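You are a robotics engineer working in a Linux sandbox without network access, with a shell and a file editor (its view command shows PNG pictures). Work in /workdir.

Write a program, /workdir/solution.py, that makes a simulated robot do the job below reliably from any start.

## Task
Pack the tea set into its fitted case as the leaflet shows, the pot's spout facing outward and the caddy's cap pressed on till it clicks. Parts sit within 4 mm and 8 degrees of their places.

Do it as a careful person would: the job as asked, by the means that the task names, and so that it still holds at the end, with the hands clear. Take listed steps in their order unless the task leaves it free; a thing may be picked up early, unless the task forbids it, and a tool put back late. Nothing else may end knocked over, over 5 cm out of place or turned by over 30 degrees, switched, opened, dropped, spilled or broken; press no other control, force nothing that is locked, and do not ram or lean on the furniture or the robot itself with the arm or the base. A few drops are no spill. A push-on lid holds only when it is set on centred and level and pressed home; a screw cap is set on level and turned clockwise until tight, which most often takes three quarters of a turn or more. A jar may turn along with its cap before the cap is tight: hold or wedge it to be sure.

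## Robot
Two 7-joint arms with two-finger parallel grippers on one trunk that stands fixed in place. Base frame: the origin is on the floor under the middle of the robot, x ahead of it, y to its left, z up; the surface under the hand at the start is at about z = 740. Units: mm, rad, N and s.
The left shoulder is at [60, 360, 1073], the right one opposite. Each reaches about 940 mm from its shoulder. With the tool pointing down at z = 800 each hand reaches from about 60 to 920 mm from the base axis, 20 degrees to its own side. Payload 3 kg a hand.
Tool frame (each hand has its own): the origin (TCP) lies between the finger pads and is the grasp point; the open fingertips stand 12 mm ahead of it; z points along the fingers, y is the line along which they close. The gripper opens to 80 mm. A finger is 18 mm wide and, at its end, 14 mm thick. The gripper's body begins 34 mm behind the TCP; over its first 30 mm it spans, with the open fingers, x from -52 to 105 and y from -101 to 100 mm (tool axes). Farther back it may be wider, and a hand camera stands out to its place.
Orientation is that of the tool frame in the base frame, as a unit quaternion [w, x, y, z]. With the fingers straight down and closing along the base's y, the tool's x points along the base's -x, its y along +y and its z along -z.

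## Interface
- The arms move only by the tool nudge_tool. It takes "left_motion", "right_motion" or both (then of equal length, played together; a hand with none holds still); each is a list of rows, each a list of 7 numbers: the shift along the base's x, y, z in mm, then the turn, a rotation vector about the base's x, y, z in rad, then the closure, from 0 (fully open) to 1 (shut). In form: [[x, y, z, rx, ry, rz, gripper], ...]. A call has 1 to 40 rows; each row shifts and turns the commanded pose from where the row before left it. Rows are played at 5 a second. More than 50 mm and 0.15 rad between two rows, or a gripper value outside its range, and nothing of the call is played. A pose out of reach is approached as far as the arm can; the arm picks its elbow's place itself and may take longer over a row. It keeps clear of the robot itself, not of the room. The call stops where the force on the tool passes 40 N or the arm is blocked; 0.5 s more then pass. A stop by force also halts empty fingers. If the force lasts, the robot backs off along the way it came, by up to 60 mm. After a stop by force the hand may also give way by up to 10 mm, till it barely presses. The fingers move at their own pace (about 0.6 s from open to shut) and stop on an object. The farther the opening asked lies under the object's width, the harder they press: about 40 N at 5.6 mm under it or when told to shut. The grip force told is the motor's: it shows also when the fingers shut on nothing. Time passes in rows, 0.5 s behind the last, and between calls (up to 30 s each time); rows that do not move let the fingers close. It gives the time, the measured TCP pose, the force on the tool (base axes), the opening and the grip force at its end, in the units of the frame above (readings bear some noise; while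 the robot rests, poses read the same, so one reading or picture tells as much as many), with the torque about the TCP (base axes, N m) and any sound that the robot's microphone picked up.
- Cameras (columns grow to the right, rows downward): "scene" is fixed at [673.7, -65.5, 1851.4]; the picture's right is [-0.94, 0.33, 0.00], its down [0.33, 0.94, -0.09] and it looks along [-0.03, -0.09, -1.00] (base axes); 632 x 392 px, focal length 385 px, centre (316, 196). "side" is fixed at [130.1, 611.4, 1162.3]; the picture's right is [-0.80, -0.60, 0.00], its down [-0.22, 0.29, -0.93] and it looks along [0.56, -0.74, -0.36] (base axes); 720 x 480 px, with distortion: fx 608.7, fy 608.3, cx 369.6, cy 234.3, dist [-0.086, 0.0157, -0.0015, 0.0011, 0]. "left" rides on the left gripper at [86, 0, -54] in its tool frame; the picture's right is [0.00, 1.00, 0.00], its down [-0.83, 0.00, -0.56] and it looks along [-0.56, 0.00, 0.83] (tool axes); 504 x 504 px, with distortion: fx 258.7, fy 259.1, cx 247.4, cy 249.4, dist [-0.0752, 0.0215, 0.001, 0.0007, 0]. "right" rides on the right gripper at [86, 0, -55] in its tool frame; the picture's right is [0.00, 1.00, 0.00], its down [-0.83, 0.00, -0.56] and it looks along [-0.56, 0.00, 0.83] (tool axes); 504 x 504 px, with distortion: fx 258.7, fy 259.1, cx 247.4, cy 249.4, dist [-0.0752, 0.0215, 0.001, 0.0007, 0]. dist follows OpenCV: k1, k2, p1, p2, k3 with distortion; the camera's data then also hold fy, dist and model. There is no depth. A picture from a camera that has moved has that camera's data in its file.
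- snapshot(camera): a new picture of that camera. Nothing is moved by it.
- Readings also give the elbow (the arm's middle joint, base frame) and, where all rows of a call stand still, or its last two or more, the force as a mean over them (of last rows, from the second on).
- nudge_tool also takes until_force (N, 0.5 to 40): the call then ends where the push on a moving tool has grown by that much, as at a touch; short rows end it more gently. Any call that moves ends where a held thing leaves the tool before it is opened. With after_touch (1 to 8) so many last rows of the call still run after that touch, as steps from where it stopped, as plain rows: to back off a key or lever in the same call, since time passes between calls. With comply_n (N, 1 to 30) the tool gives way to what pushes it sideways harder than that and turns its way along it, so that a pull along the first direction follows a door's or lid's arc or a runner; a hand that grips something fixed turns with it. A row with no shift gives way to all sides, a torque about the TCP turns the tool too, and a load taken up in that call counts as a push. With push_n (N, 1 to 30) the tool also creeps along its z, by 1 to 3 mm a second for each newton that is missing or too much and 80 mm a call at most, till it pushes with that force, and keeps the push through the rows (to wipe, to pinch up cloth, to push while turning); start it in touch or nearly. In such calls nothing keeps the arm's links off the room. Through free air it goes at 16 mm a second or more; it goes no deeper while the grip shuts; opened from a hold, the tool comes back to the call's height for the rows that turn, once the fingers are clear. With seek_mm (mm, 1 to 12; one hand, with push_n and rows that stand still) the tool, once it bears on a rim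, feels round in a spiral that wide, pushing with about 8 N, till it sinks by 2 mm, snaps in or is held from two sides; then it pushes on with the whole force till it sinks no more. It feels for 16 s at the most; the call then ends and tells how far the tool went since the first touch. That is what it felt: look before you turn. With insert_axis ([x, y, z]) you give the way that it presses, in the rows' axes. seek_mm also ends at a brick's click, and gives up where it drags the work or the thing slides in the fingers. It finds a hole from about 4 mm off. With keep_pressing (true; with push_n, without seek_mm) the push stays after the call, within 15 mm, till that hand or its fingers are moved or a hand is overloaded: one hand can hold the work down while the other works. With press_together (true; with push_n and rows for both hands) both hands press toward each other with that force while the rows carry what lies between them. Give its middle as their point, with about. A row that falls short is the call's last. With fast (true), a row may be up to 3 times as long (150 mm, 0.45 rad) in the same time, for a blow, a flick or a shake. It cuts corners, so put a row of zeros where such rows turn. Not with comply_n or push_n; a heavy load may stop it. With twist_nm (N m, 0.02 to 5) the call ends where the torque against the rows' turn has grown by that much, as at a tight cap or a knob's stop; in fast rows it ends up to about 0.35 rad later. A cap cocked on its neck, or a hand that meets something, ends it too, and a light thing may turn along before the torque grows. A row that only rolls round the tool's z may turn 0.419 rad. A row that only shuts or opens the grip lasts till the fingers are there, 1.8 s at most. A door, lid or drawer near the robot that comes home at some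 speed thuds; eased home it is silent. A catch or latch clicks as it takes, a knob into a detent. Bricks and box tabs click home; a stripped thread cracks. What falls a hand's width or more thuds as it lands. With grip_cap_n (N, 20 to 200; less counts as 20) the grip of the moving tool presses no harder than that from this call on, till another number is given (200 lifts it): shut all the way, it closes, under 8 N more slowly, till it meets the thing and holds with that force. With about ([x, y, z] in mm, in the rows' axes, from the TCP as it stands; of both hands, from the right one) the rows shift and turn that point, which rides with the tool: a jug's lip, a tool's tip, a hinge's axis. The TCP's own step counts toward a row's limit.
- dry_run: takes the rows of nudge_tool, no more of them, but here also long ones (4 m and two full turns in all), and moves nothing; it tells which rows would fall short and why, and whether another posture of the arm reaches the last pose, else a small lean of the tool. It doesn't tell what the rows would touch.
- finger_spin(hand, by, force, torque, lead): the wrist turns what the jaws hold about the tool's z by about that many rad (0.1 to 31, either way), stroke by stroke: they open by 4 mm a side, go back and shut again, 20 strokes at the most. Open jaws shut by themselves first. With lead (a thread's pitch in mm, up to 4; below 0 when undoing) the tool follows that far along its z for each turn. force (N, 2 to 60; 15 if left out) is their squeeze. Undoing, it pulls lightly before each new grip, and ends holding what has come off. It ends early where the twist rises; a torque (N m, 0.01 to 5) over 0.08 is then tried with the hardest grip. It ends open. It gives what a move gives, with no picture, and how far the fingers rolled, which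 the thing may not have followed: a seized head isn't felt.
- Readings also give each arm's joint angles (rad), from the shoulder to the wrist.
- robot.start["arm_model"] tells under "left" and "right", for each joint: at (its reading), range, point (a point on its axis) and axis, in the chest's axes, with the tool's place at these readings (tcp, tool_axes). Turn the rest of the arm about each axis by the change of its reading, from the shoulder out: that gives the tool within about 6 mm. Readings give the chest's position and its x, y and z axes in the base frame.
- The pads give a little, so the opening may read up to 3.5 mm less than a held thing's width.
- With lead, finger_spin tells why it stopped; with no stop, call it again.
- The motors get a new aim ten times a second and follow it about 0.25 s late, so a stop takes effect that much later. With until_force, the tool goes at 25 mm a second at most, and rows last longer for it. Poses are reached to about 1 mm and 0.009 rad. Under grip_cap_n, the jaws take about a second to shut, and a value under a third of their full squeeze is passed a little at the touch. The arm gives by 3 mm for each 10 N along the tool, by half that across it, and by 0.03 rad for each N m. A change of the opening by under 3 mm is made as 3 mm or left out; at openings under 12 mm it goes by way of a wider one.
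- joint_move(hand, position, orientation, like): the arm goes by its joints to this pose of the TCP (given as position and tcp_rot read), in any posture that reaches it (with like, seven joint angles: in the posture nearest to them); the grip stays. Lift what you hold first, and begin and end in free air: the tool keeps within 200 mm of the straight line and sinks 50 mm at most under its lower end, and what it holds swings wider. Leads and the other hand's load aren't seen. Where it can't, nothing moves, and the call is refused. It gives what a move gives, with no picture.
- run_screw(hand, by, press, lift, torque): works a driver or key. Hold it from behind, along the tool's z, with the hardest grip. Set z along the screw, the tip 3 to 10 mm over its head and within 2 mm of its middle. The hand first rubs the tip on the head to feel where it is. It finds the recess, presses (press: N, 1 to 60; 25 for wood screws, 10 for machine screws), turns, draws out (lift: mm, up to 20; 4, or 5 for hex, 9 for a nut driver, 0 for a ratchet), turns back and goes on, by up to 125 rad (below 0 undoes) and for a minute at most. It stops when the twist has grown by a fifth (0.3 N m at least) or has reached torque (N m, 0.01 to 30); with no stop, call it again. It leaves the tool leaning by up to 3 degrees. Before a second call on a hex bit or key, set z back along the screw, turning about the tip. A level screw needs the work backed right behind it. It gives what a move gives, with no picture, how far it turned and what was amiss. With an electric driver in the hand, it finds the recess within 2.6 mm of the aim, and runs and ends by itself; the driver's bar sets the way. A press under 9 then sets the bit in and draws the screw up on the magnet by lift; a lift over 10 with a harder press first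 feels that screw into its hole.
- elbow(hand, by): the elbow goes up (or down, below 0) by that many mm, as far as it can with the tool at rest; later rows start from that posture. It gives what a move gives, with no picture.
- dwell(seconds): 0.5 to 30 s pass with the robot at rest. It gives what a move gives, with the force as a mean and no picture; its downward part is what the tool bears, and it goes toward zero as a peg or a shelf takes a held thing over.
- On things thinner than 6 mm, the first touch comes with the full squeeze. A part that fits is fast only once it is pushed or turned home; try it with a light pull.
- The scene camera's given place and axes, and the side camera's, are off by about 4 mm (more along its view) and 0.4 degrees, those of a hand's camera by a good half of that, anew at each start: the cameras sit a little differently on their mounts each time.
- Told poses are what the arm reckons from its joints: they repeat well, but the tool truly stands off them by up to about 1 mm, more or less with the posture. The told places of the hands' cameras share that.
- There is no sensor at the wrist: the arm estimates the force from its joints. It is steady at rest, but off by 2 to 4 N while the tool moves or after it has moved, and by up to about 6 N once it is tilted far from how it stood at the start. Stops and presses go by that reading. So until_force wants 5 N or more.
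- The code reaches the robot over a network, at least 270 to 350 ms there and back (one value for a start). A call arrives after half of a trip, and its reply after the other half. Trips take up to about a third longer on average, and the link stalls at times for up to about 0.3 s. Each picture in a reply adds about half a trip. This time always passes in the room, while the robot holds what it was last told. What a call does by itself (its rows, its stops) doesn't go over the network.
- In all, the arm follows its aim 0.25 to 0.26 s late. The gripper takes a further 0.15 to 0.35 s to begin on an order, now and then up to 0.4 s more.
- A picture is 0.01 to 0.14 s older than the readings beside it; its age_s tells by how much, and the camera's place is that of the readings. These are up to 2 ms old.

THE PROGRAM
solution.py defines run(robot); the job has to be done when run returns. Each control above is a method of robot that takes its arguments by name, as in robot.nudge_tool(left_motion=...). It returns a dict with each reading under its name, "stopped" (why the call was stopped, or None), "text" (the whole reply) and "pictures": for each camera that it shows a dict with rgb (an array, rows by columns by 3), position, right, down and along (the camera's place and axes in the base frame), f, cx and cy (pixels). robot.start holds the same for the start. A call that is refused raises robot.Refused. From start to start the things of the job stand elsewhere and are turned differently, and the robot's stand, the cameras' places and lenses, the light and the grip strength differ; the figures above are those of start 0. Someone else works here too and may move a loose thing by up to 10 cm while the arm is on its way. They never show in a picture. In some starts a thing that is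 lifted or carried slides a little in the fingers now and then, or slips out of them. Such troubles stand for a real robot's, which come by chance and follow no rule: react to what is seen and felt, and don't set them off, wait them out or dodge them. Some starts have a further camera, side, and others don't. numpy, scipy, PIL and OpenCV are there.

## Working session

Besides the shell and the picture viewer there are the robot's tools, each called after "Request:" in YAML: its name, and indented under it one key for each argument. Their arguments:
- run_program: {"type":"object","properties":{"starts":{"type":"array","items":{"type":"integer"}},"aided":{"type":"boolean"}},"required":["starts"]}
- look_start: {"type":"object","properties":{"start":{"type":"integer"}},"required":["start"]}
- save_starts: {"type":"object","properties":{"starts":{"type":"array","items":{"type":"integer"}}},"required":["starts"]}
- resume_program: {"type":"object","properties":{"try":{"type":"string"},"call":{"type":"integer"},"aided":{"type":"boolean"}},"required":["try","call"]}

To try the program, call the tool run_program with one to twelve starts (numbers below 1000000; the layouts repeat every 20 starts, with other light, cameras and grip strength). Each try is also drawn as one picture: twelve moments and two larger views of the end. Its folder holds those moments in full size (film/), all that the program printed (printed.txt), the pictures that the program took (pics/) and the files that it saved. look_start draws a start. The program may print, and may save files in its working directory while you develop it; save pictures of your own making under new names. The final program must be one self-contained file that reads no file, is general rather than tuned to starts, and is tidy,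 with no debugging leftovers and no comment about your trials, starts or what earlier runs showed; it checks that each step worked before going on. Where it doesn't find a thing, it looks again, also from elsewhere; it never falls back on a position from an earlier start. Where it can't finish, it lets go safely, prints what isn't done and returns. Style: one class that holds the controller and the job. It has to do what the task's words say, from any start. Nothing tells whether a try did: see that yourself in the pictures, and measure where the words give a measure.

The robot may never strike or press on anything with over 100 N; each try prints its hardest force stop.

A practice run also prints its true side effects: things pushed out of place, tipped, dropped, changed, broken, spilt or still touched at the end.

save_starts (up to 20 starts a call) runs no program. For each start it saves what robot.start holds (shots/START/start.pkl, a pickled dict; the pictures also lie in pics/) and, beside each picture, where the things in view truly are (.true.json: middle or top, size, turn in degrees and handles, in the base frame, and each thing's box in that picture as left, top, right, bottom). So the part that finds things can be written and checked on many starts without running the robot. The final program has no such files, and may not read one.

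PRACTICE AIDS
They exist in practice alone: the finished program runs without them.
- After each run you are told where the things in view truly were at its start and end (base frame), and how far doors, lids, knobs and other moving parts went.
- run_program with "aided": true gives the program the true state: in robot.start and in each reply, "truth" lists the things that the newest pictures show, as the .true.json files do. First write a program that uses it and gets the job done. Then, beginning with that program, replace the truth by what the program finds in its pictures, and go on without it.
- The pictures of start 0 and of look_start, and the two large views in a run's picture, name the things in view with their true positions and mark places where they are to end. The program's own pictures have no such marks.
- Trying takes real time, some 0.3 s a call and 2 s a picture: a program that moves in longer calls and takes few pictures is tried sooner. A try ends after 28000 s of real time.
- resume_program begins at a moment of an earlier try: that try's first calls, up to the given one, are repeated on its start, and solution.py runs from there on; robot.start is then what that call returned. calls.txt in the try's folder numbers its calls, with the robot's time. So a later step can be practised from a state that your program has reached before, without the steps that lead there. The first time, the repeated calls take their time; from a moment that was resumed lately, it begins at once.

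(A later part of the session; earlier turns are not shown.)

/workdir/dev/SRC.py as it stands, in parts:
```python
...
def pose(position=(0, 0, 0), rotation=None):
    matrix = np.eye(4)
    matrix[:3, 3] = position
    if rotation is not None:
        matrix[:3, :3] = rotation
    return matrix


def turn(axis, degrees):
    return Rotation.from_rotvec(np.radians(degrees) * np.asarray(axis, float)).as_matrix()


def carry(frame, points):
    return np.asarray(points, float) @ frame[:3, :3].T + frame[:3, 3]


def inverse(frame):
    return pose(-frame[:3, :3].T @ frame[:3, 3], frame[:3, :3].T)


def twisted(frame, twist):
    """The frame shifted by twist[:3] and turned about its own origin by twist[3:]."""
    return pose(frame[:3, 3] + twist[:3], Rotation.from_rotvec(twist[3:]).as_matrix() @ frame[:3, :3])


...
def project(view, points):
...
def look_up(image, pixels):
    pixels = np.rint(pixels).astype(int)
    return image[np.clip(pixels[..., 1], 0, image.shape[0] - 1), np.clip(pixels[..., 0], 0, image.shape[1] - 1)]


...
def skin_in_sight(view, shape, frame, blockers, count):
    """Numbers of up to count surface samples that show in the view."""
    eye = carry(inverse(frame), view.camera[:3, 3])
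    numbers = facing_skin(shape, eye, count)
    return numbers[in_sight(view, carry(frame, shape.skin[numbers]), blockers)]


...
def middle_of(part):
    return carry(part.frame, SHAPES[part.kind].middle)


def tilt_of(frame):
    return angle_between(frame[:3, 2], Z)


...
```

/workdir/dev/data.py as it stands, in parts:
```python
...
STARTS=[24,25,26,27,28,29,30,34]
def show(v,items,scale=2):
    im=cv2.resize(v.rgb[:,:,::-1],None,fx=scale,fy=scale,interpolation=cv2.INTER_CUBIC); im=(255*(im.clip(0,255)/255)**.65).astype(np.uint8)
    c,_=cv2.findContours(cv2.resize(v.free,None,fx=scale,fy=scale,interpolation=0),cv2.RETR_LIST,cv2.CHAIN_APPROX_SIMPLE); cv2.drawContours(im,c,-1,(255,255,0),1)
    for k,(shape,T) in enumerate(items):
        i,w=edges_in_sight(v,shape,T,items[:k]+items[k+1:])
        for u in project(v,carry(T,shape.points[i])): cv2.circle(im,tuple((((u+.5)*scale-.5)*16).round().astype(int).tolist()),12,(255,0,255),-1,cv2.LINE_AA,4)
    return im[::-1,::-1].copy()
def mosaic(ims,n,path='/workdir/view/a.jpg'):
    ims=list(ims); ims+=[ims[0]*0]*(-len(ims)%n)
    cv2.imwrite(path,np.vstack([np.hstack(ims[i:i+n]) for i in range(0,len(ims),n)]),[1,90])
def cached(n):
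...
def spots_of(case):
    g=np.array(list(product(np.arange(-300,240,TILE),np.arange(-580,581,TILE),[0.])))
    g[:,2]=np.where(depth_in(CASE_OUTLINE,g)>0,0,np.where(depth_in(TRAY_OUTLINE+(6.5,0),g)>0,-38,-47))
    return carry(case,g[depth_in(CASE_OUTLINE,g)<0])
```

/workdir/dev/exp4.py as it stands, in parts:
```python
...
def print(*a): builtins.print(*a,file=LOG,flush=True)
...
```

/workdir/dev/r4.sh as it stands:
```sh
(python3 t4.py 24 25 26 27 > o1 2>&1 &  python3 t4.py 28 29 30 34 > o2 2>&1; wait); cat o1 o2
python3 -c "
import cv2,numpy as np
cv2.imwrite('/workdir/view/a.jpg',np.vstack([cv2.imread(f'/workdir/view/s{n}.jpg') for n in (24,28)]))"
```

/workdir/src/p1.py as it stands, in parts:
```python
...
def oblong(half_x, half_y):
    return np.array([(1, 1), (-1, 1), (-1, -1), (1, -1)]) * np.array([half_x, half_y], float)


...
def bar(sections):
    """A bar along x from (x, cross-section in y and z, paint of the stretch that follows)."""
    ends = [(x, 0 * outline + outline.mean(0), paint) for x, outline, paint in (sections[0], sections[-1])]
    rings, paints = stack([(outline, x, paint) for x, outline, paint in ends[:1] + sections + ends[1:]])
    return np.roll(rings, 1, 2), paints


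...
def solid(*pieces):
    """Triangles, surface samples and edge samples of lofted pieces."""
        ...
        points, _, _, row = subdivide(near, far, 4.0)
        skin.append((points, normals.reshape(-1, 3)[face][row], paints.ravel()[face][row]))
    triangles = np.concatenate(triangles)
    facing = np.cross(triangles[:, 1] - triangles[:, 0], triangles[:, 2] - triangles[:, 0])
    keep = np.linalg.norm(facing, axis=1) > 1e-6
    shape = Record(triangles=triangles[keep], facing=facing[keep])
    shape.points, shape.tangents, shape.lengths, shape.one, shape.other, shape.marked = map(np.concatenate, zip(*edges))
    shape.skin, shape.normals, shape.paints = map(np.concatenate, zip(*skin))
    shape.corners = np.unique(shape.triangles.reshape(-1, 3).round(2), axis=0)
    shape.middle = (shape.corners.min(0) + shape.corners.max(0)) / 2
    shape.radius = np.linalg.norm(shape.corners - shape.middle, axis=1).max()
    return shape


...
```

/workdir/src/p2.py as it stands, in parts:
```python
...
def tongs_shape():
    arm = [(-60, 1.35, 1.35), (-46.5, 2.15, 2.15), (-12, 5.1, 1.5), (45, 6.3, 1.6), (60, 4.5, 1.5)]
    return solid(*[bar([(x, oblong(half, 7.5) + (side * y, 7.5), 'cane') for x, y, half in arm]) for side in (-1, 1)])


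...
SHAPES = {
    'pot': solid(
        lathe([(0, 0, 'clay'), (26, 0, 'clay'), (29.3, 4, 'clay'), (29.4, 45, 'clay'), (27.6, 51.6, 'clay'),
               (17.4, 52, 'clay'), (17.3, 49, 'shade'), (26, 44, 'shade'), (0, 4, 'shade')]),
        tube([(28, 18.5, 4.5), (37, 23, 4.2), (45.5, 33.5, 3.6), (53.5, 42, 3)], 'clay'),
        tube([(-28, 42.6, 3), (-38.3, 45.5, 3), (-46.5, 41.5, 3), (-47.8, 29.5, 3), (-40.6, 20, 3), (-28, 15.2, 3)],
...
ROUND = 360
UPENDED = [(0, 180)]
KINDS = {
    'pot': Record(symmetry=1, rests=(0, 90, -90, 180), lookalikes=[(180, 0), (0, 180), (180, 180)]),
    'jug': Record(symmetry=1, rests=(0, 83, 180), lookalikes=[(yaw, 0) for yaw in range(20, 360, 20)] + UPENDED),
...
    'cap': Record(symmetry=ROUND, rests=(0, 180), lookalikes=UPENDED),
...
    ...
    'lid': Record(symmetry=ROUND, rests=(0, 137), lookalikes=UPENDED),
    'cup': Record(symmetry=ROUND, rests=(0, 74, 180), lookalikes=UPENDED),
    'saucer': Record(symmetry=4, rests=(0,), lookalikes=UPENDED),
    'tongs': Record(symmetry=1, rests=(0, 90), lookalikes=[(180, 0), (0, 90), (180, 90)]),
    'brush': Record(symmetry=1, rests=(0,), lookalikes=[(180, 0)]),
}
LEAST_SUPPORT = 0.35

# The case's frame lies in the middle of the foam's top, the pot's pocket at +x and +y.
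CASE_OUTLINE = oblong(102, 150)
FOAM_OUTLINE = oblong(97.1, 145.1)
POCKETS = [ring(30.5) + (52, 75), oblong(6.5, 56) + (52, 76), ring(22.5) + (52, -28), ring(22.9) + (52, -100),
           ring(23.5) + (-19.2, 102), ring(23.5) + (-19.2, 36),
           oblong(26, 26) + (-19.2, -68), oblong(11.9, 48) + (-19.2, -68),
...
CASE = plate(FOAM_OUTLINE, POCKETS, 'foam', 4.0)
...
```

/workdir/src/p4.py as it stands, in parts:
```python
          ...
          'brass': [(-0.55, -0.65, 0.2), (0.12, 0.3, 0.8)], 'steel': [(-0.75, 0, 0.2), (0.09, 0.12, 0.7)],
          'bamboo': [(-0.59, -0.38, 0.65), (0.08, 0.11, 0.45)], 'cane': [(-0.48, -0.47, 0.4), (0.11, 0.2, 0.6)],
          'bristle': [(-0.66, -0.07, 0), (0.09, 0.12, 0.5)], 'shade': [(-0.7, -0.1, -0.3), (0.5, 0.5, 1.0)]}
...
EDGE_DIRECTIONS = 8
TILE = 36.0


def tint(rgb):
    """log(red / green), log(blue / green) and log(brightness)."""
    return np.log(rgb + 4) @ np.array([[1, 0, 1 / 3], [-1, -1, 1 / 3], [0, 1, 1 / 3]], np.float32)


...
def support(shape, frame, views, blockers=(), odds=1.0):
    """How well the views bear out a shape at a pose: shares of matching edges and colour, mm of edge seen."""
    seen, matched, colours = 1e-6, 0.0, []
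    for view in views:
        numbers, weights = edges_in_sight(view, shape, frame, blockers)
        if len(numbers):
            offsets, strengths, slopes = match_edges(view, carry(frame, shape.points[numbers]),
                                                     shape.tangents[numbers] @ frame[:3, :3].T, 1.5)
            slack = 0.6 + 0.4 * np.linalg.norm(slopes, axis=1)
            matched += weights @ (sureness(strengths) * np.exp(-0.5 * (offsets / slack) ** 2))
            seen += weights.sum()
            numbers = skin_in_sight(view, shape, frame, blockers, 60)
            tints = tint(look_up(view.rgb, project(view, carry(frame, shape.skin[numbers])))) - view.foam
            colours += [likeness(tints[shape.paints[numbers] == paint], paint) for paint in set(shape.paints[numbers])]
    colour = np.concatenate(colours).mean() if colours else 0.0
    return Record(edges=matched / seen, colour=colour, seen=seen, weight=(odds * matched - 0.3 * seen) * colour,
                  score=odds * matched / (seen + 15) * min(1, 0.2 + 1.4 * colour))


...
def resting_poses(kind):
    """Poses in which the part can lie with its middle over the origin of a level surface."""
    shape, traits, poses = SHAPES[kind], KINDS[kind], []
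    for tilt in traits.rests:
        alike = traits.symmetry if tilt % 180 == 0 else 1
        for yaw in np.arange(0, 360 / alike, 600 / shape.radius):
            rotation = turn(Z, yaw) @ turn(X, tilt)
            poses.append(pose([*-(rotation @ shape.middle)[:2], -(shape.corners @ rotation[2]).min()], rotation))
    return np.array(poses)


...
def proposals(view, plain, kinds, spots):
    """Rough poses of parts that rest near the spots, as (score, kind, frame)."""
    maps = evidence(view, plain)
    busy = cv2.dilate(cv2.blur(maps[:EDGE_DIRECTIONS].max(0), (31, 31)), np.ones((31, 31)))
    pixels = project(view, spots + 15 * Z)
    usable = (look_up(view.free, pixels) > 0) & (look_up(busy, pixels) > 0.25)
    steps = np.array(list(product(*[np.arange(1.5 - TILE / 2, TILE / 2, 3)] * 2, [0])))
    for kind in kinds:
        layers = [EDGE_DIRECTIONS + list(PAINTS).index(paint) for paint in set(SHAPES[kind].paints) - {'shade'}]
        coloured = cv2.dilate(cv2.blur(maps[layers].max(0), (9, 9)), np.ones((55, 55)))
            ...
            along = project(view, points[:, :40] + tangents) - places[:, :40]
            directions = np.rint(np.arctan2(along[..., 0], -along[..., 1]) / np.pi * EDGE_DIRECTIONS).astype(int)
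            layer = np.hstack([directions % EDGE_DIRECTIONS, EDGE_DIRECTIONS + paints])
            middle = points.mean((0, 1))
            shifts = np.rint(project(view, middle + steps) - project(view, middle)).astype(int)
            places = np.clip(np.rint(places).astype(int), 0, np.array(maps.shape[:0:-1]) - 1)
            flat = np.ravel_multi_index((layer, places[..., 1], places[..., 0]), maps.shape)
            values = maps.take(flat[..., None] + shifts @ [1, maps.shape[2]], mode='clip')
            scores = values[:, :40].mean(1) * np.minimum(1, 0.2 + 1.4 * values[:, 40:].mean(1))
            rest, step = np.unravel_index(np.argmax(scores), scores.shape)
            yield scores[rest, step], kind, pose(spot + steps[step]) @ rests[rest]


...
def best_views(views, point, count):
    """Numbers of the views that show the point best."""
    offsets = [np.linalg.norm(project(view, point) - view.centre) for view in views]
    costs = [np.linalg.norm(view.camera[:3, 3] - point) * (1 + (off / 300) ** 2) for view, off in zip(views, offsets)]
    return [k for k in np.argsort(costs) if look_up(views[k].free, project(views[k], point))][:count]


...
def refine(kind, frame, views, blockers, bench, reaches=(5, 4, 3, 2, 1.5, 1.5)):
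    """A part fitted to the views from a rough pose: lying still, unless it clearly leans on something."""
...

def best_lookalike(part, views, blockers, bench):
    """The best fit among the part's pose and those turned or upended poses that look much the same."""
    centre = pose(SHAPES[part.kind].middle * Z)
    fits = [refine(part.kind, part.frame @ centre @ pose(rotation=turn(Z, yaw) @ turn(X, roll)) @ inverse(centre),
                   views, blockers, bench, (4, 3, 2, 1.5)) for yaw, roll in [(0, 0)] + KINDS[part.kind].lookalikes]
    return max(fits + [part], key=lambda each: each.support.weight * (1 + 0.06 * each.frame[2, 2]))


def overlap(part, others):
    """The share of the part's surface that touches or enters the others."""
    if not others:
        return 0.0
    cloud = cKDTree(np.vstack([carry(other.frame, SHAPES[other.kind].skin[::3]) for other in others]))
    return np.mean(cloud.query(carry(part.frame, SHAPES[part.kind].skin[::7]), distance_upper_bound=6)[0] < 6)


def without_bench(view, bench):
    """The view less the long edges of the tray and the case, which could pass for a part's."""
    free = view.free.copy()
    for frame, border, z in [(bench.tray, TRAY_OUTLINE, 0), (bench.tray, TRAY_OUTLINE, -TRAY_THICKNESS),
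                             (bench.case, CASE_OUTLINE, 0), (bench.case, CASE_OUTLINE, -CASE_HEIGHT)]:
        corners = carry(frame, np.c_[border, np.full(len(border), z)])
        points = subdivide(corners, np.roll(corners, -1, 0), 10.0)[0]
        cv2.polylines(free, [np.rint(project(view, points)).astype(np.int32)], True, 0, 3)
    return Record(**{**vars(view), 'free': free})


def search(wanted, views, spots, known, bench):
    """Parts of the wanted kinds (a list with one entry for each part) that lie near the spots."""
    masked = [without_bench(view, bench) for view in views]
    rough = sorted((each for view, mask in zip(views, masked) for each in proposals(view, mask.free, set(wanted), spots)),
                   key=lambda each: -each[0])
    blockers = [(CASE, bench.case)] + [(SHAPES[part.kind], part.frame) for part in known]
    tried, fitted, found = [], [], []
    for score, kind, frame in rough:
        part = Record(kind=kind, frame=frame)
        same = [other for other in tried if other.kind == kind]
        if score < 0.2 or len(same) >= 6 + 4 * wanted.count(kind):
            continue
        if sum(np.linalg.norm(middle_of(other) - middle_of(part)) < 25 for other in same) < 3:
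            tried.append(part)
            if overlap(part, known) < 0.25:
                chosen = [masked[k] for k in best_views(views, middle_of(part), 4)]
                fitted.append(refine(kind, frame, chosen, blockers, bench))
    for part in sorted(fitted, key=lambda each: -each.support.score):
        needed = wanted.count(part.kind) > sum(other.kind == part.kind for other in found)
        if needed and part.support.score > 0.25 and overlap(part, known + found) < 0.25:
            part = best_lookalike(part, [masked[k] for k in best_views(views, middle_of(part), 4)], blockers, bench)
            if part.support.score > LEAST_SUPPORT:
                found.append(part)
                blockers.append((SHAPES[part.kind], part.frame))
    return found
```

View /workdir/view/a.jpg

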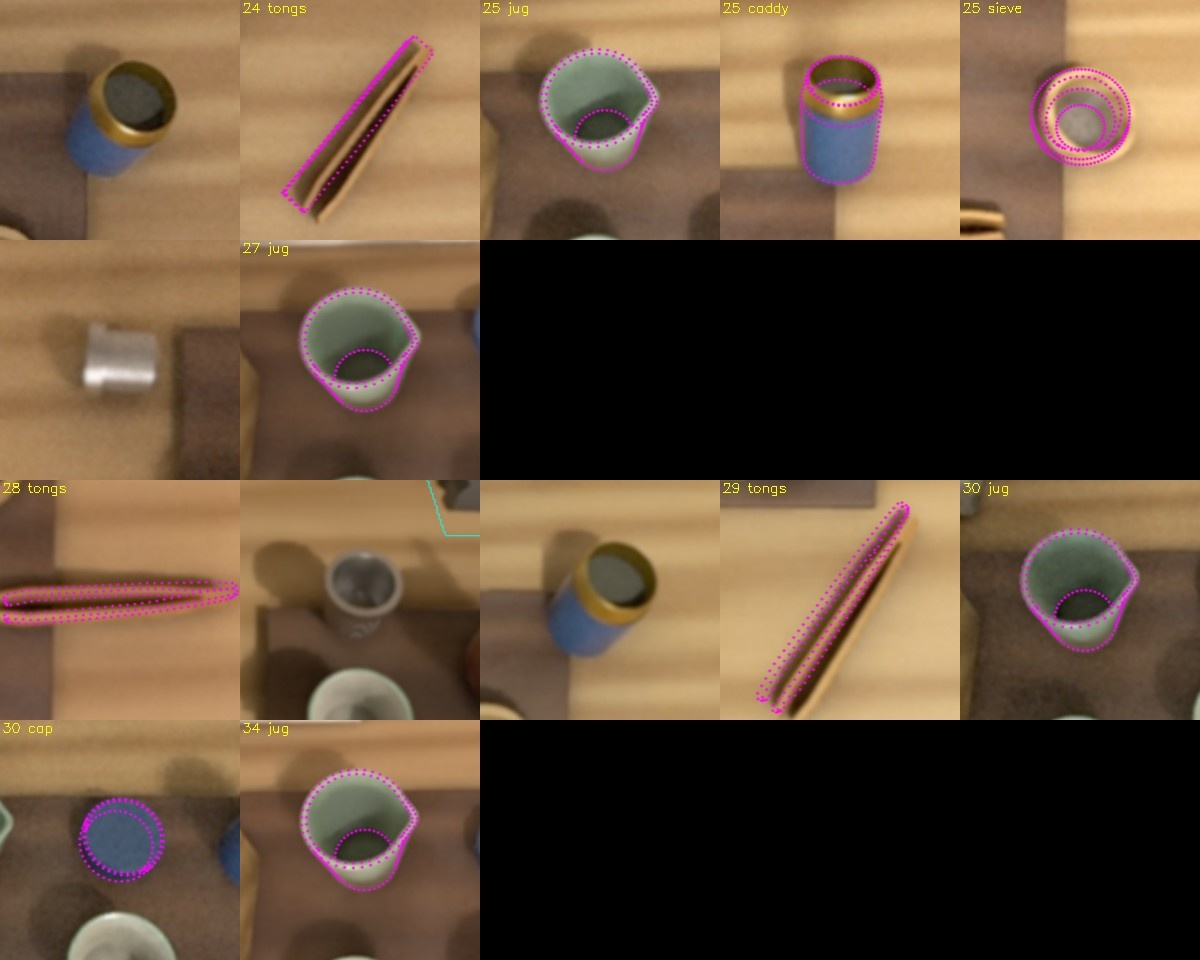

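```bash
cd /workdir; python3 - <<'E'
p='/workdir/src/p4.py'; s=open(p).read()
a=s.index("def best_lookalike("); b=s.index("def overlap(")
s=s[:a]+'''def polish(part, views, blockers, bench):
    """The best fit near a part's pose, also among the turned or upended poses that look much the same."""
    def best(frames):
        fits = [refine(part.kind, frame, views, blockers, bench, (4, 3, 2, 1.5)) for frame in frames]
        return max(fits + [part], key=lambda each: each.support.weight * (1 + 0.1 * each.frame[2, 2]))

    centre = pose(SHAPES[part.kind].middle * Z)
    spread = np.r_[4, 4, 2, np.full(3, 4 / SHAPES[part.kind].radius)]
    jolts = np.random.default_rng(0).normal(0, spread, (3, 5, 6))
    for stage in range(4):
        if stage % 3 == 0:
            part = best([part.frame @ centre @ pose(rotation=turn(Z, yaw) @ turn(X, roll)) @ inverse(centre)
                         for yaw, roll in [(0, 0)] + KINDS[part.kind].lookalikes])
        if part.support.score > GOOD_SUPPORT or stage == 3:
            return part
        part = best([twisted(part.frame, jolt) for jolt in jolts[stage]])


'''+s[b:]
s=s.replace("part = best_lookalike(","part = polish(")
s=s.replace("for tilt in traits.rests:","for tilt in traits.rests + ((LEAN,) if traits.symmetry == ROUND else ()):")
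s=s.replace("TILE = 36.0","TILE = 36.0\nLEAN = 20\nLEAST_SUPPORT, GOOD_SUPPORT = 0.35, 0.62")
open(p,'w').write(s)
p='/workdir/src/p2.py'; s=open(p).read()
s=s.replace("LEAST_SUPPORT = 0.35\n","")
open(p,'w').write(s)
E
cd dev; sh r4.sh; cat > t6.py <<'E'
from data import *
for n,k,tilt in((27,'infuser',82),(29,'infuser',0)):
    d=cached(n); t=[t for t in d.truth if k in t['name']][0]; c=np.array(t['centre']); bench=Record(case=d.case,tray=d.case@pose([6.5,0,-38]))
    views=[v for v in d.views if v.tag=='survey']; views=[views[i] for i in best_views(views,c,4)]
    for v in views:
        P=sorted(proposals(v,v.free,{k},spots_of(d.case)),key=lambda e:-e[0])
        print(n,project(v,c),tint(look_up(cv2.blur(v.rgb,(15,15)),project(v,c)))-v.foam,[(round(float(s),2),int(np.linalg.norm(carry(f,SHAPES[k].middle)-c))) for s,_,f in P[:12]])
E
python3 t6.py
```

```text
24 16 33.3 sie0.83 lid0.82 sau0.81 cap0.81 sau0.79 bru0.76 cup0.76 sau0.75 cup0.75 cup0.74 cup0.73 jug0.77 cad0.73~ sau0.70 pot0.69 ton0.53
  missing {'name': 'steel infuser', 'centre': [739.0, 292.0, 768.0], 'size': [41.0, 41.0, 38.0], 'yaw': 103.0, 'tilt': 0, 'foot_top_z': [749.0, 787.0]}
  tongs    [6.34 8.47 1.73] tilt 90/0 yaw 178 e0.53 c0.78 s0.53
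25 17 29.2 lid0.83 sau0.81 cap0.80 sau0.79 sau0.77 bru0.77 sau0.76 cup0.75 cup0.74 jug0.69 cup0.69 cup0.68 cad0.68~ pot0.64 ton0.72 sie0.60~ inf0.59
  jug      [-0.06  0.04  0.72] tilt 0/0 yaw -7 e0.70 c0.88 s0.69
26 16 26.6 lid0.83 cap0.81 sau0.78 bru0.77 sau0.76 cad0.76 jug0.76 cup0.74 sau0.74 sie0.71 sau0.71 cup0.71 cup0.71 cup0.68 ton0.72 pot0.60
  missing {'name': 'steel infuser', 'centre': [743.0, 282.0, 759.0], 'size': [41.0, 41.0, 38.0], 'yaw': -123.0, 'tilt': 82, 'foot_top_z': [732.0, 785.0]}
27 15 25.5 cap0.78 lid0.78 sie0.73 sau0.71 jug0.68 cup0.68 cup0.68 bru0.67 sau0.66 sau0.64 cup0.64 cup0.63 pot0.62 sau0.61 ton0.63
  missing {'name': 'steel infuser', 'centre': [682.0, 405.0, 759.0], 'size': [41.0, 41.0, 38.0], 'yaw': 10.0, 'tilt': 82, 'foot_top_z': [728.0, 789.0]}
  missing {'name': 'blue tea caddy', 'centre': [670.0, -425.0, 779.0], 'size': [44.0, 44.0, 60.0], 'yaw': -90.0, 'tilt': 0, 'foot_top_z': [749.0, 809.0]}
  jug      [-0.09 -0.38  0.32] tilt 0/0 yaw -9 e0.69 c0.86 s0.68
28 16 33.1 cap0.79 lid0.77 bru0.75 sie0.72 sau0.68 sau0.67 cup0.67 sau0.67 jug0.65 cup0.65 cad0.65 cup0.64 cup0.64 sau0.63 pot0.56 ton0.48
  missing {'name': 'steel infuser', 'centre': [734.0, 387.0, 768.0], 'size': [41.0, 41.0, 38.0], 'yaw': 124.0, 'tilt': 0, 'foot_top_z': [749.0, 787.0]}
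  tongs    [ 2.16  1.83 -4.28] tilt 0/6 yaw -2 e0.48 c0.76 s0.48
29 16 25.9 lid0.83 cap0.81 sie0.76 sau0.75 bru0.75 sau0.74 sau0.73 sau0.72 cup0.70 cup0.69 cad0.68~ jug0.70 pot0.66 cup0.66 cup0.64 ton0.49
  missing {'name': 'steel infuser', 'centre': [805.0, 219.0, 768.0], 'size': [41.0, 41.0, 38.0], 'yaw': -18.0, 'tilt': 0, 'foot_top_z': [749.0, 787.0]}
  tongs    [8.23 7.33 1.54] tilt 0/0 yaw -2 e0.50 c0.68 s0.49
30 16 26.2 bru0.83 lid0.82 cad0.80 sau0.80 sau0.79 cup0.75 cup0.75 cup0.75 cup0.74 sau0.74 jug0.78 sie0.72 cap0.64~ sau0.72~ pot0.67 ton0.77
  missing {'name': 'steel infuser', 'centre': [746.0, 442.0, 759.0], 'size': [41.0, 41.0, 38.0], 'yaw': 88.0, 'tilt': 82, 'foot_top_z': [731.0, 787.0]}
  jug      [-0.49 -0.03  0.88] tilt 0/0 yaw -6 e0.79 c0.83 s0.78
  cap      [0. 0. 0.] tilt 175/0 yaw 0 e0.72 c0.89 s0.64
34 17 24.0 lid0.83 cap0.82 sau0.82 cad0.81 bru0.78 sau0.77 cup0.77 cup0.76 sie0.75 cup0.75 jug0.79 sau0.73 ton0.78 sau0.72 cup0.72 pot0.68 inf0.68
  jug      [-0.34 -0.16  0.78] tilt 0/0 yaw -4 e0.81 c0.86 s0.79
27 [268.04 253.82] [-0.83  0.1   0.89] [(0.85, 198), (0.79, 121), (0.79, 135), (0.77, 193), (0.75, 129), (0.75, 132), (0.61, 10), (0.61, 188), (0.6, 183), (0.59, 3), (0.57, 6), (0.55, 223)]
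27 [265.02 324.22] [-0.85  0.12  1.05] [(0.82, 198), (0.78, 129), (0.77, 121), (0.7, 134), (0.68, 195), (0.68, 131), (0.64, 186), (0.63, 214), (0.61, 217), (0.56, 15), (0.5, 6), (0.49, 183)]
27 [263.54 377.85] [-0.85  0.12  0.97] [(0.78, 127), (0.77, 129), (0.73, 132), (0.73, 134), (0.59, 12), (0.56, 6), (0.52, 113), (0.51, 32), (0.5, 101), (0.47, 23), (0.41, 12), (0.38, 34)]
27 [437.85 255.58] [-0.77  0.04  0.64] [(0.76, 197), (0.73, 196), (0.72, 124), (0.71, 129), (0.7, 132), (0.67, 134), (0.58, 1), (0.54, 7), (0.54, 337), (0.51, 17), (0.48, 457), (0.47, 186)]
29 [193.99 274.87] [-0.82  0.11  0.17] [(0.81, 149), (0.78, 3), (0.78, 79), (0.75, 145), (0.73, 9), (0.73, 73), (0.64, 30), (0.57, 139), (0.54, 144), (0.46, 91), (0.45, 232), (0.45, 104)]
29 [370.06 274.76] [-0.8   0.11  0.3 ] [(0.81, 3), (0.75, 149), (0.74, 12), (0.73, 144), (0.7, 29), (0.54, 80), (0.51, 268), (0.5, 76), (0.47, 30), (0.47, 292), (0.45, 262), (0.43, 144)]
29 [200.23 343.61] [-0.79  0.09  0.25] [(0.84, 152), (0.77, 73), (0.77, 3), (0.76, 145), (0.74, 73), (0.62, 10), (0.62, 42), (0.6, 144), (0.52, 91), (0.51, 163), (0.51, 91), (0.51, 52)]
29 [206.22 395.87] [-0.78  0.08  0.3 ] [(0.74, 21), (0.71, 5), (0.63, 9), (0.54, 77), (0.53, 82), (0.53, 56), (0.53, 40), (0.5, 41), (0.47, 138), (0.47, 23), (0.44, 91), (0.43, 248)]
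```

```bash
cd /workdir/dev; cat > t6.py <<'E'
from data import *
ims=[]
for n in STARTS:
    d=cached(n); bench=Record(case=d.case,tray=d.case@pose([6.5,0,-38])); k='tongs'
    t=[t for t in d.truth if k in t['name']][0]; c=np.array(t['centre'])
    views=[v for v in d.views if v.tag=='survey']; views=[views[i] for i in best_views(views,c,4)]
    best=max([refine(k,pose(c-[0,0,7],turn(Z,t['yaw']+f)@turn(Y,s*t['tilt'])),views,[],bench) for f in(0,180) for s in (1,-1)],key=lambda p:p.support.score)
    sh=SHAPES[k]; T=best.frame; out={}
    for v in views:
        i=skin_in_sight(v,sh,T,[],600); tt=tint(look_up(v.rgb,project(v,carry(T,sh.skin[i]))))-v.foam
        cl=np.where(sh.normals[i,2]>.5,'top',np.where(sh.normals[i,1]*sh.skin[i,1]>0,'out','in'))
        for q in set(cl): out.setdefault(str(q),[]).append(tt[cl==q])
    print(n,middle_of(best)-c,'%.0f e%.2f c%.2f'%(tilt_of(T),best.support.edges,best.support.colour),{q:(len(np.vstack(a)),np.median(np.vstack(a),0).round(2).tolist()) for q,a in sorted(out.items())}.__repr__().replace('00000','')[:0],*[f'{q}{len(np.vstack(a))}{np.median(np.vstack(a),0)}' for q,a in sorted(out.items())])
    v=views[0]; ims.append(cv2.getRectSubPix(show(v,[(sh,T)],3),(300,400),tuple((503-project(v,c))*3)))
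    j=[t for t in d.truth if 'jug' in t['name']][0]; print('   jug',j)
mosaic(ims,4)
E
python3 t6.py
```

```text
24 [0.1  0.08 1.37] 0 e0.70 c0.85  in123[-0.23 -0.89 -0.48] out76[-0.31 -1.03 -0.42] top228[-0.51 -0.41  0.66]
   jug {'name': 'pale green serving jug', 'centre': [715.0, -305.0, 778.0], 'size': [50.0, 50.0, 58.0], 'yaw': -90.0, 'tilt': 0, 'foot_top_z': [749.0, 807.0]}
25 [0.31 0.68 0.96] 0 e0.74 c0.85  in177[-0.41 -0.78  0.19] out256[-0.47 -0.55  0.5 ] top256[-0.54 -0.39  0.97]
   jug {'name': 'pale green serving jug', 'centre': [665.0, -205.0, 778.0], 'size': [50.0, 50.0, 58.0], 'yaw': -90.0, 'tilt': 0, 'foot_top_z': [749.0, 807.0]}
26 [ 0.98 -0.16  0.75] 0 e0.74 c0.88  in173[-0.37 -0.89 -0.25] out256[-0.44 -0.66  0.04] top256[-0.49 -0.47  0.51]
   jug {'name': 'pale green serving jug', 'centre': [665.0, -305.0, 778.0], 'size': [50.0, 50.0, 58.0], 'yaw': -90.0, 'tilt': 0, 'foot_top_z': [749.0, 807.0]}
27 [0.52 0.28 0.32] 0 e0.66 c0.89  in177[-0.38 -0.97 -0.21] out255[-0.47 -0.62  0.26] top256[-0.51 -0.44  0.62]
   jug {'name': 'pale green serving jug', 'centre': [665.0, -255.0, 778.0], 'size': [50.0, 50.0, 58.0], 'yaw': -90.0, 'tilt': 0, 'foot_top_z': [749.0, 807.0]}
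28 [0.42 0.24 1.58] 4 e0.57 c0.87  in189[-0.41 -0.83 -0.13] out162[-0.45 -0.6   0.46] top256[-0.5  -0.45  0.67]
   jug {'name': 'pale green serving jug', 'centre': [715.0, -205.0, 778.0], 'size': [50.0, 50.0, 58.0], 'yaw': -90.0, 'tilt': 0, 'foot_top_z': [749.0, 807.0]}
29 [0.13 0.35 0.94] 0 e0.72 c0.67  in153[-0.09 -1.14 -1.1 ] out227[-0.27 -1.11 -0.68] top236[-0.53 -0.4   0.68]
   jug {'name': 'pale green serving jug', 'centre': [765.0, -355.0, 778.0], 'size': [50.0, 50.0, 58.0], 'yaw': -90.0, 'tilt': 0, 'foot_top_z': [749.0, 807.0]}
30 [-0.14  0.5   1.11] 0 e0.79 c0.85  in176[-0.37 -0.99 -0.07] out256[-0.48 -0.6   0.55] top256[-0.5  -0.43  0.86]
   jug {'name': 'pale green serving jug', 'centre': [665.0, -155.0, 778.0], 'size': [50.0, 50.0, 58.0], 'yaw': -90.0, 'tilt': 0, 'foot_top_z': [749.0, 807.0]}
34 [-0.    0.71  0.84] 0 e0.79 c0.84  in179[-0.35 -1.02 -0.45] out255[-0.44 -0.69 -0.02] top256[-0.51 -0.41  0.53]
   jug {'name': 'pale green serving jug', 'centre': [665.0, -305.0, 778.0], 'size': [50.0, 50.0, 58.0], 'yaw': -90.0, 'tilt': 0, 'foot_top_z': [749.0, 807.0]}
```

View /workdir/view/a.jpg

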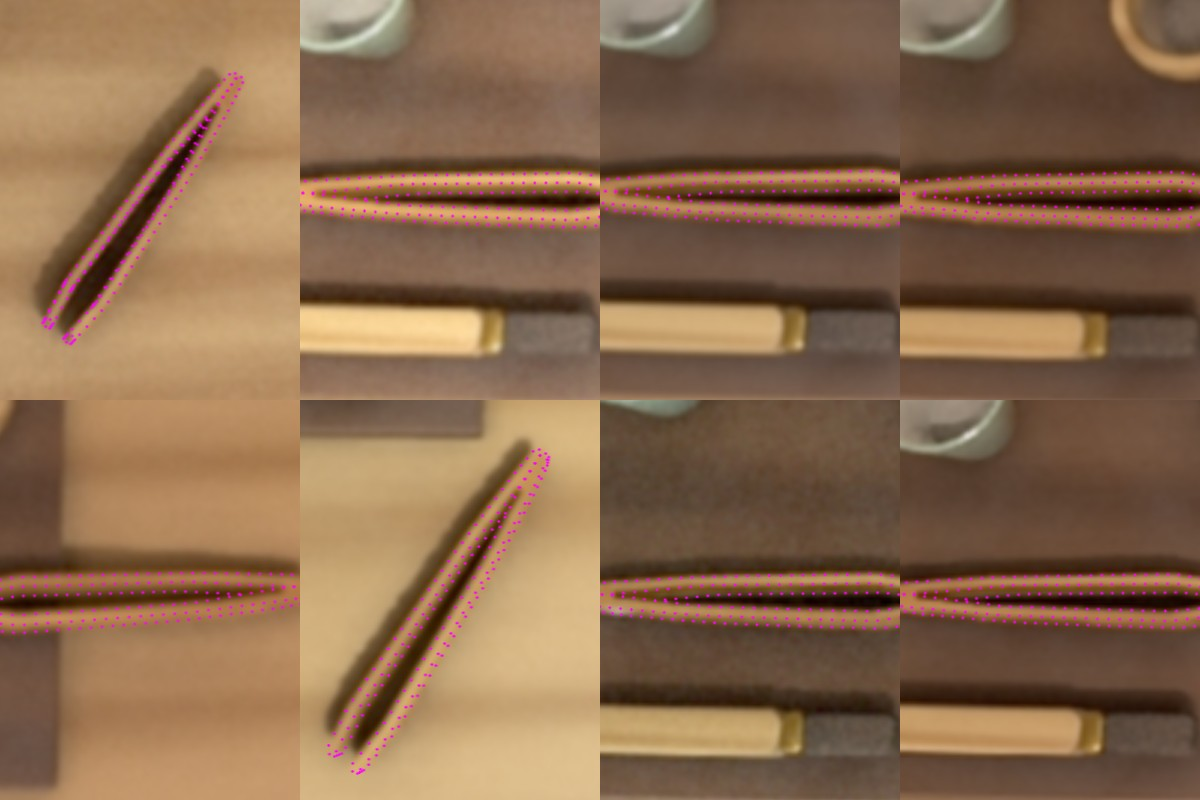

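```bash
cd /workdir; python3 - <<'E'
p='/workdir/src/p2.py'; s=open(p).read()
s=s.replace("""    return solid(*[bar([(x, oblong(half, 7.5) + (side * y, 7.5), 'cane') for x, y, half in arm]) for side in (-1, 1)])
""","""    shape = solid(*[bar([(x, oblong(half, 7.5) + (side * y, 7.5), 'cane') for x, y, half in arm]) for side in (-1, 1)])
    sides = np.where(shape.normals[:, 1] * shape.skin[:, 1] < 0, 'cleft', 'brass')
    shape.paints = np.where(np.abs(shape.normals[:, 1]) > 0.5, sides, 'cane')
    return shape
""")
a=s.index("    'pot': Record(sym"); b=s.index("}\n",a)
s=s[:a]+"""    'cup': Record(symmetry=ROUND, rests=(0, 74, 180), lookalikes=UPENDED),
    'jug': Record(symmetry=1, rests=(0, 83, 180), lookalikes=[(yaw, 0) for yaw in range(20, 360, 20)] + UPENDED),
    'lid': Record(symmetry=ROUND, rests=(0, 137), lookalikes=UPENDED),
    'pot': Record(symmetry=1, rests=(0, 90, -90, 180), lookalikes=[(180, 0), (0, 180), (180, 180)]),
    'cap': Record(symmetry=ROUND, rests=(0, 180), lookalikes=UPENDED),
    'caddy': Record(symmetry=ROUND, rests=(0, 90, 180), lookalikes=UPENDED),
    'saucer': Record(symmetry=4, rests=(0,), lookalikes=UPENDED),
    'sieve': Record(symmetry=ROUND, rests=(0, 180), lookalikes=UPENDED),
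    'brush': Record(symmetry=1, rests=(0,), lookalikes=[(180, 0)]),
    'infuser': Record(symmetry=ROUND, rests=(0, 82, 180), lookalikes=UPENDED),
    'tongs': Record(symmetry=1, rests=(0, 90), lookalikes=[(180, 0), (0, 90), (180, 90)]),
"""+s[b:]
open(p,'w').write(s)
p='/workdir/src/p4.py'; s=open(p).read()
s=s.replace("'cane': [(-0.48, -0.47, 0.4), (0.11, 0.2, 0.6)],","'cane': [(-0.52, -0.42, 0.7), (0.08, 0.12, 0.4)],\n          'cleft': [(-0.33, -0.9, -0.3), (0.17, 0.25, 0.7)],")
a=s.index("def overlap("); b=s.index("def without_bench(")
s=s[:a]+'''def overlaps(part, others):
    """Whether much of the part's surface touches or enters one of the others."""
    shape = SHAPES[part.kind]
    points = carry(part.frame, shape.skin[::len(shape.skin) // 60])
    for other in others:
        if np.linalg.norm(middle_of(other) - middle_of(part)) < shape.radius + SHAPES[other.kind].radius:
            gaps = SHAPES[other.kind].tree.query(carry(inverse(other.frame), points), distance_upper_bound=6)[0]
            if np.mean(gaps < 6) > 0.25:
                return True
    return False


'''+s[b:]
a=s.index("def search(")
s=s[:a]+'''def search(wanted, views, spots, known, bench):
    """Parts of the wanted kinds (a list with one entry for each part) that lie near the spots."""
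    masked = [without_bench(view, bench) for view in views]
    rough = [each for view, plain in zip(views, masked) for each in proposals(view, plain.free, set(wanted), spots)]
    blockers = [(CASE, bench.case)] + [(SHAPES[part.kind], part.frame) for part in known]
    found, doubtful = [], []

    def looks_at(part):
        return [masked[k] for k in best_views(views, middle_of(part), 4)]

    def room_for(part):
        return (wanted.count(part.kind) > sum(other.kind == part.kind for other in found)
                and not overlaps(part, known + found))

    def consider(part):
        part = polish(part, looks_at(part), blockers, bench)
        if part.support.score > LEAST_SUPPORT and room_for(part):
            found.append(part)
            blockers.append((SHAPES[part.kind], part.frame))

    for kind in KINDS:
        tried = []
        for part in sorted((each for each in rough if each.kind == kind), key=lambda each: -each.score)[:300]:
            repeats = sum(np.linalg.norm(place - middle_of(part)) < 25 for place in tried)
            if part.score > 0.2 and len(tried) < 10 + 4 * wanted.count(kind) and repeats < 4 and room_for(part):
                tried.append(middle_of(part))
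                part = refine(kind, part.frame, looks_at(part), blockers, bench)
                if part.support.score > GOOD_SUPPORT:
                    consider(part)
                else:
                    doubtful.append(part)
    for part in sorted(doubtful, key=lambda each: -each.support.score):
        if part.support.score > 0.25 and room_for(part):
            consider(part)
    return found


'''
s=s.replace("yield scores[rest, step], kind, pose(spot + steps[step]) @ rests[rest]","yield Record(kind=kind, frame=pose(spot + steps[step]) @ rests[rest], score=scores[rest, step])")
s=s.replace('"""Rough poses of parts that rest near the spots, as (score, kind, frame)."""','"""Roughly placed parts that rest near the spots; edges count where the mask plain is set."""')
s=s.replace("values[:, :40].mean(1) * np.minimum(1, 0.2 + 1.4 * values[:, 40:].mean(1))","values[:, :40].mean(1) * (0.2 + 0.8 * values[:, 40:].mean(1))")
s=s.replace("min(1, 0.2 + 1.4 * colour))","min(1, 0.15 + 1.15 * colour))")
open(p,'w').write(s)
p='/workdir/src/p1.py'; s=open(p).read()
s=s.replace("    shape.corners = np.unique","    shape.tree = cKDTree(shape.skin)\n    shape.corners = np.unique")
open(p,'w').write(s)
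E
cd dev; sh r4.sh
```

```text
24 17 20.9 cup0.75 cup0.76 cup0.74 cup0.73 jug0.77 lid0.82 pot0.69 cap0.81 cad0.73~ sau0.81 sau0.70 sau0.75 sau0.79 sie0.83 bru0.76 inf0.62 ton0.69
25 17 23.8 cup0.74 cup0.68 cup0.75 cup0.68 jug0.69 lid0.83 pot0.64 cap0.80 cad0.68~ sau0.79 sau0.76 sau0.81 sau0.77 bru0.68 ton0.73 sie0.60~ inf0.59
  jug      [-0.07  0.03  0.73] tilt 0/0 yaw -7 e0.70 c0.89 s0.69
26 17 27.9 cup0.68 cup0.70 cup0.71 cup0.74 jug0.76 lid0.83 cap0.81 cad0.76 sau0.78 sau0.71 sau0.72 sau0.76 sie0.71 bru0.77 ton0.73 pot0.57 inf0.35~
  infuser  [  48.83 -202.51   -0.56] tilt 90/82 yaw 0 e0.40 c0.91 s0.35
27 17 23.8 cup0.64 cup0.68 cup0.68 cup0.62 jug0.68 lid0.78 pot0.62 cap0.77 cad0.73 sau0.71 sau0.64 sau0.66 sie0.73 bru0.67 ton0.65 sau0.61 inf0.42
  jug      [-0.1  -0.38  0.32] tilt 0/0 yaw -9 e0.69 c0.86 s0.68
28 17 27.9 cup0.65 cup0.64 cup0.64 cup0.67 jug0.65 lid0.77 cap0.79 cad0.65 sau0.63 sau0.67 sau0.68 sau0.67 sie0.72 bru0.75 pot0.56 inf0.53 ton0.47
  tongs    [ 2.05  1.95 -4.16] tilt 0/6 yaw -2 e0.48 c0.73 s0.47
29 17 27.0 cup0.66 cup0.64 cup0.68 jug0.68 lid0.83 cap0.81 cad0.68~ sau0.72 sau0.75 sau0.73 sau0.66 sie0.76 bru0.75 ton0.72 cup0.61 pot0.58 inf0.54
  jug      [ 0.25 -0.66  0.93] tilt 0/0 yaw 8 e0.69 c0.88 s0.68
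30 17 20.6 cup0.75 cup0.76 cup0.74 cup0.75 jug0.79 lid0.82 pot0.67 cap0.64~ cad0.80 sau0.79 sau0.74 sau0.80 sau0.72~ sie0.73 bru0.83 ton0.79 inf0.45
  cap      [0. 0. 0.] tilt 175/0 yaw -0 e0.73 c0.89 s0.64
  infuser  [  23.72 -124.84    0.44] tilt 82/82 yaw 0 e0.46 c0.74 s0.45
34 17 17.8 cup0.75 cup0.76 cup0.72 cup0.77 jug0.78 lid0.83 pot0.68 cap0.81 cad0.81 sau0.73 sau0.82 sau0.72 sau0.77 sie0.75 bru0.78 inf0.68 ton0.78
  jug      [-0.34 -0.17  0.79] tilt 0/0 yaw -8 e0.79 c0.89 s0.78
```

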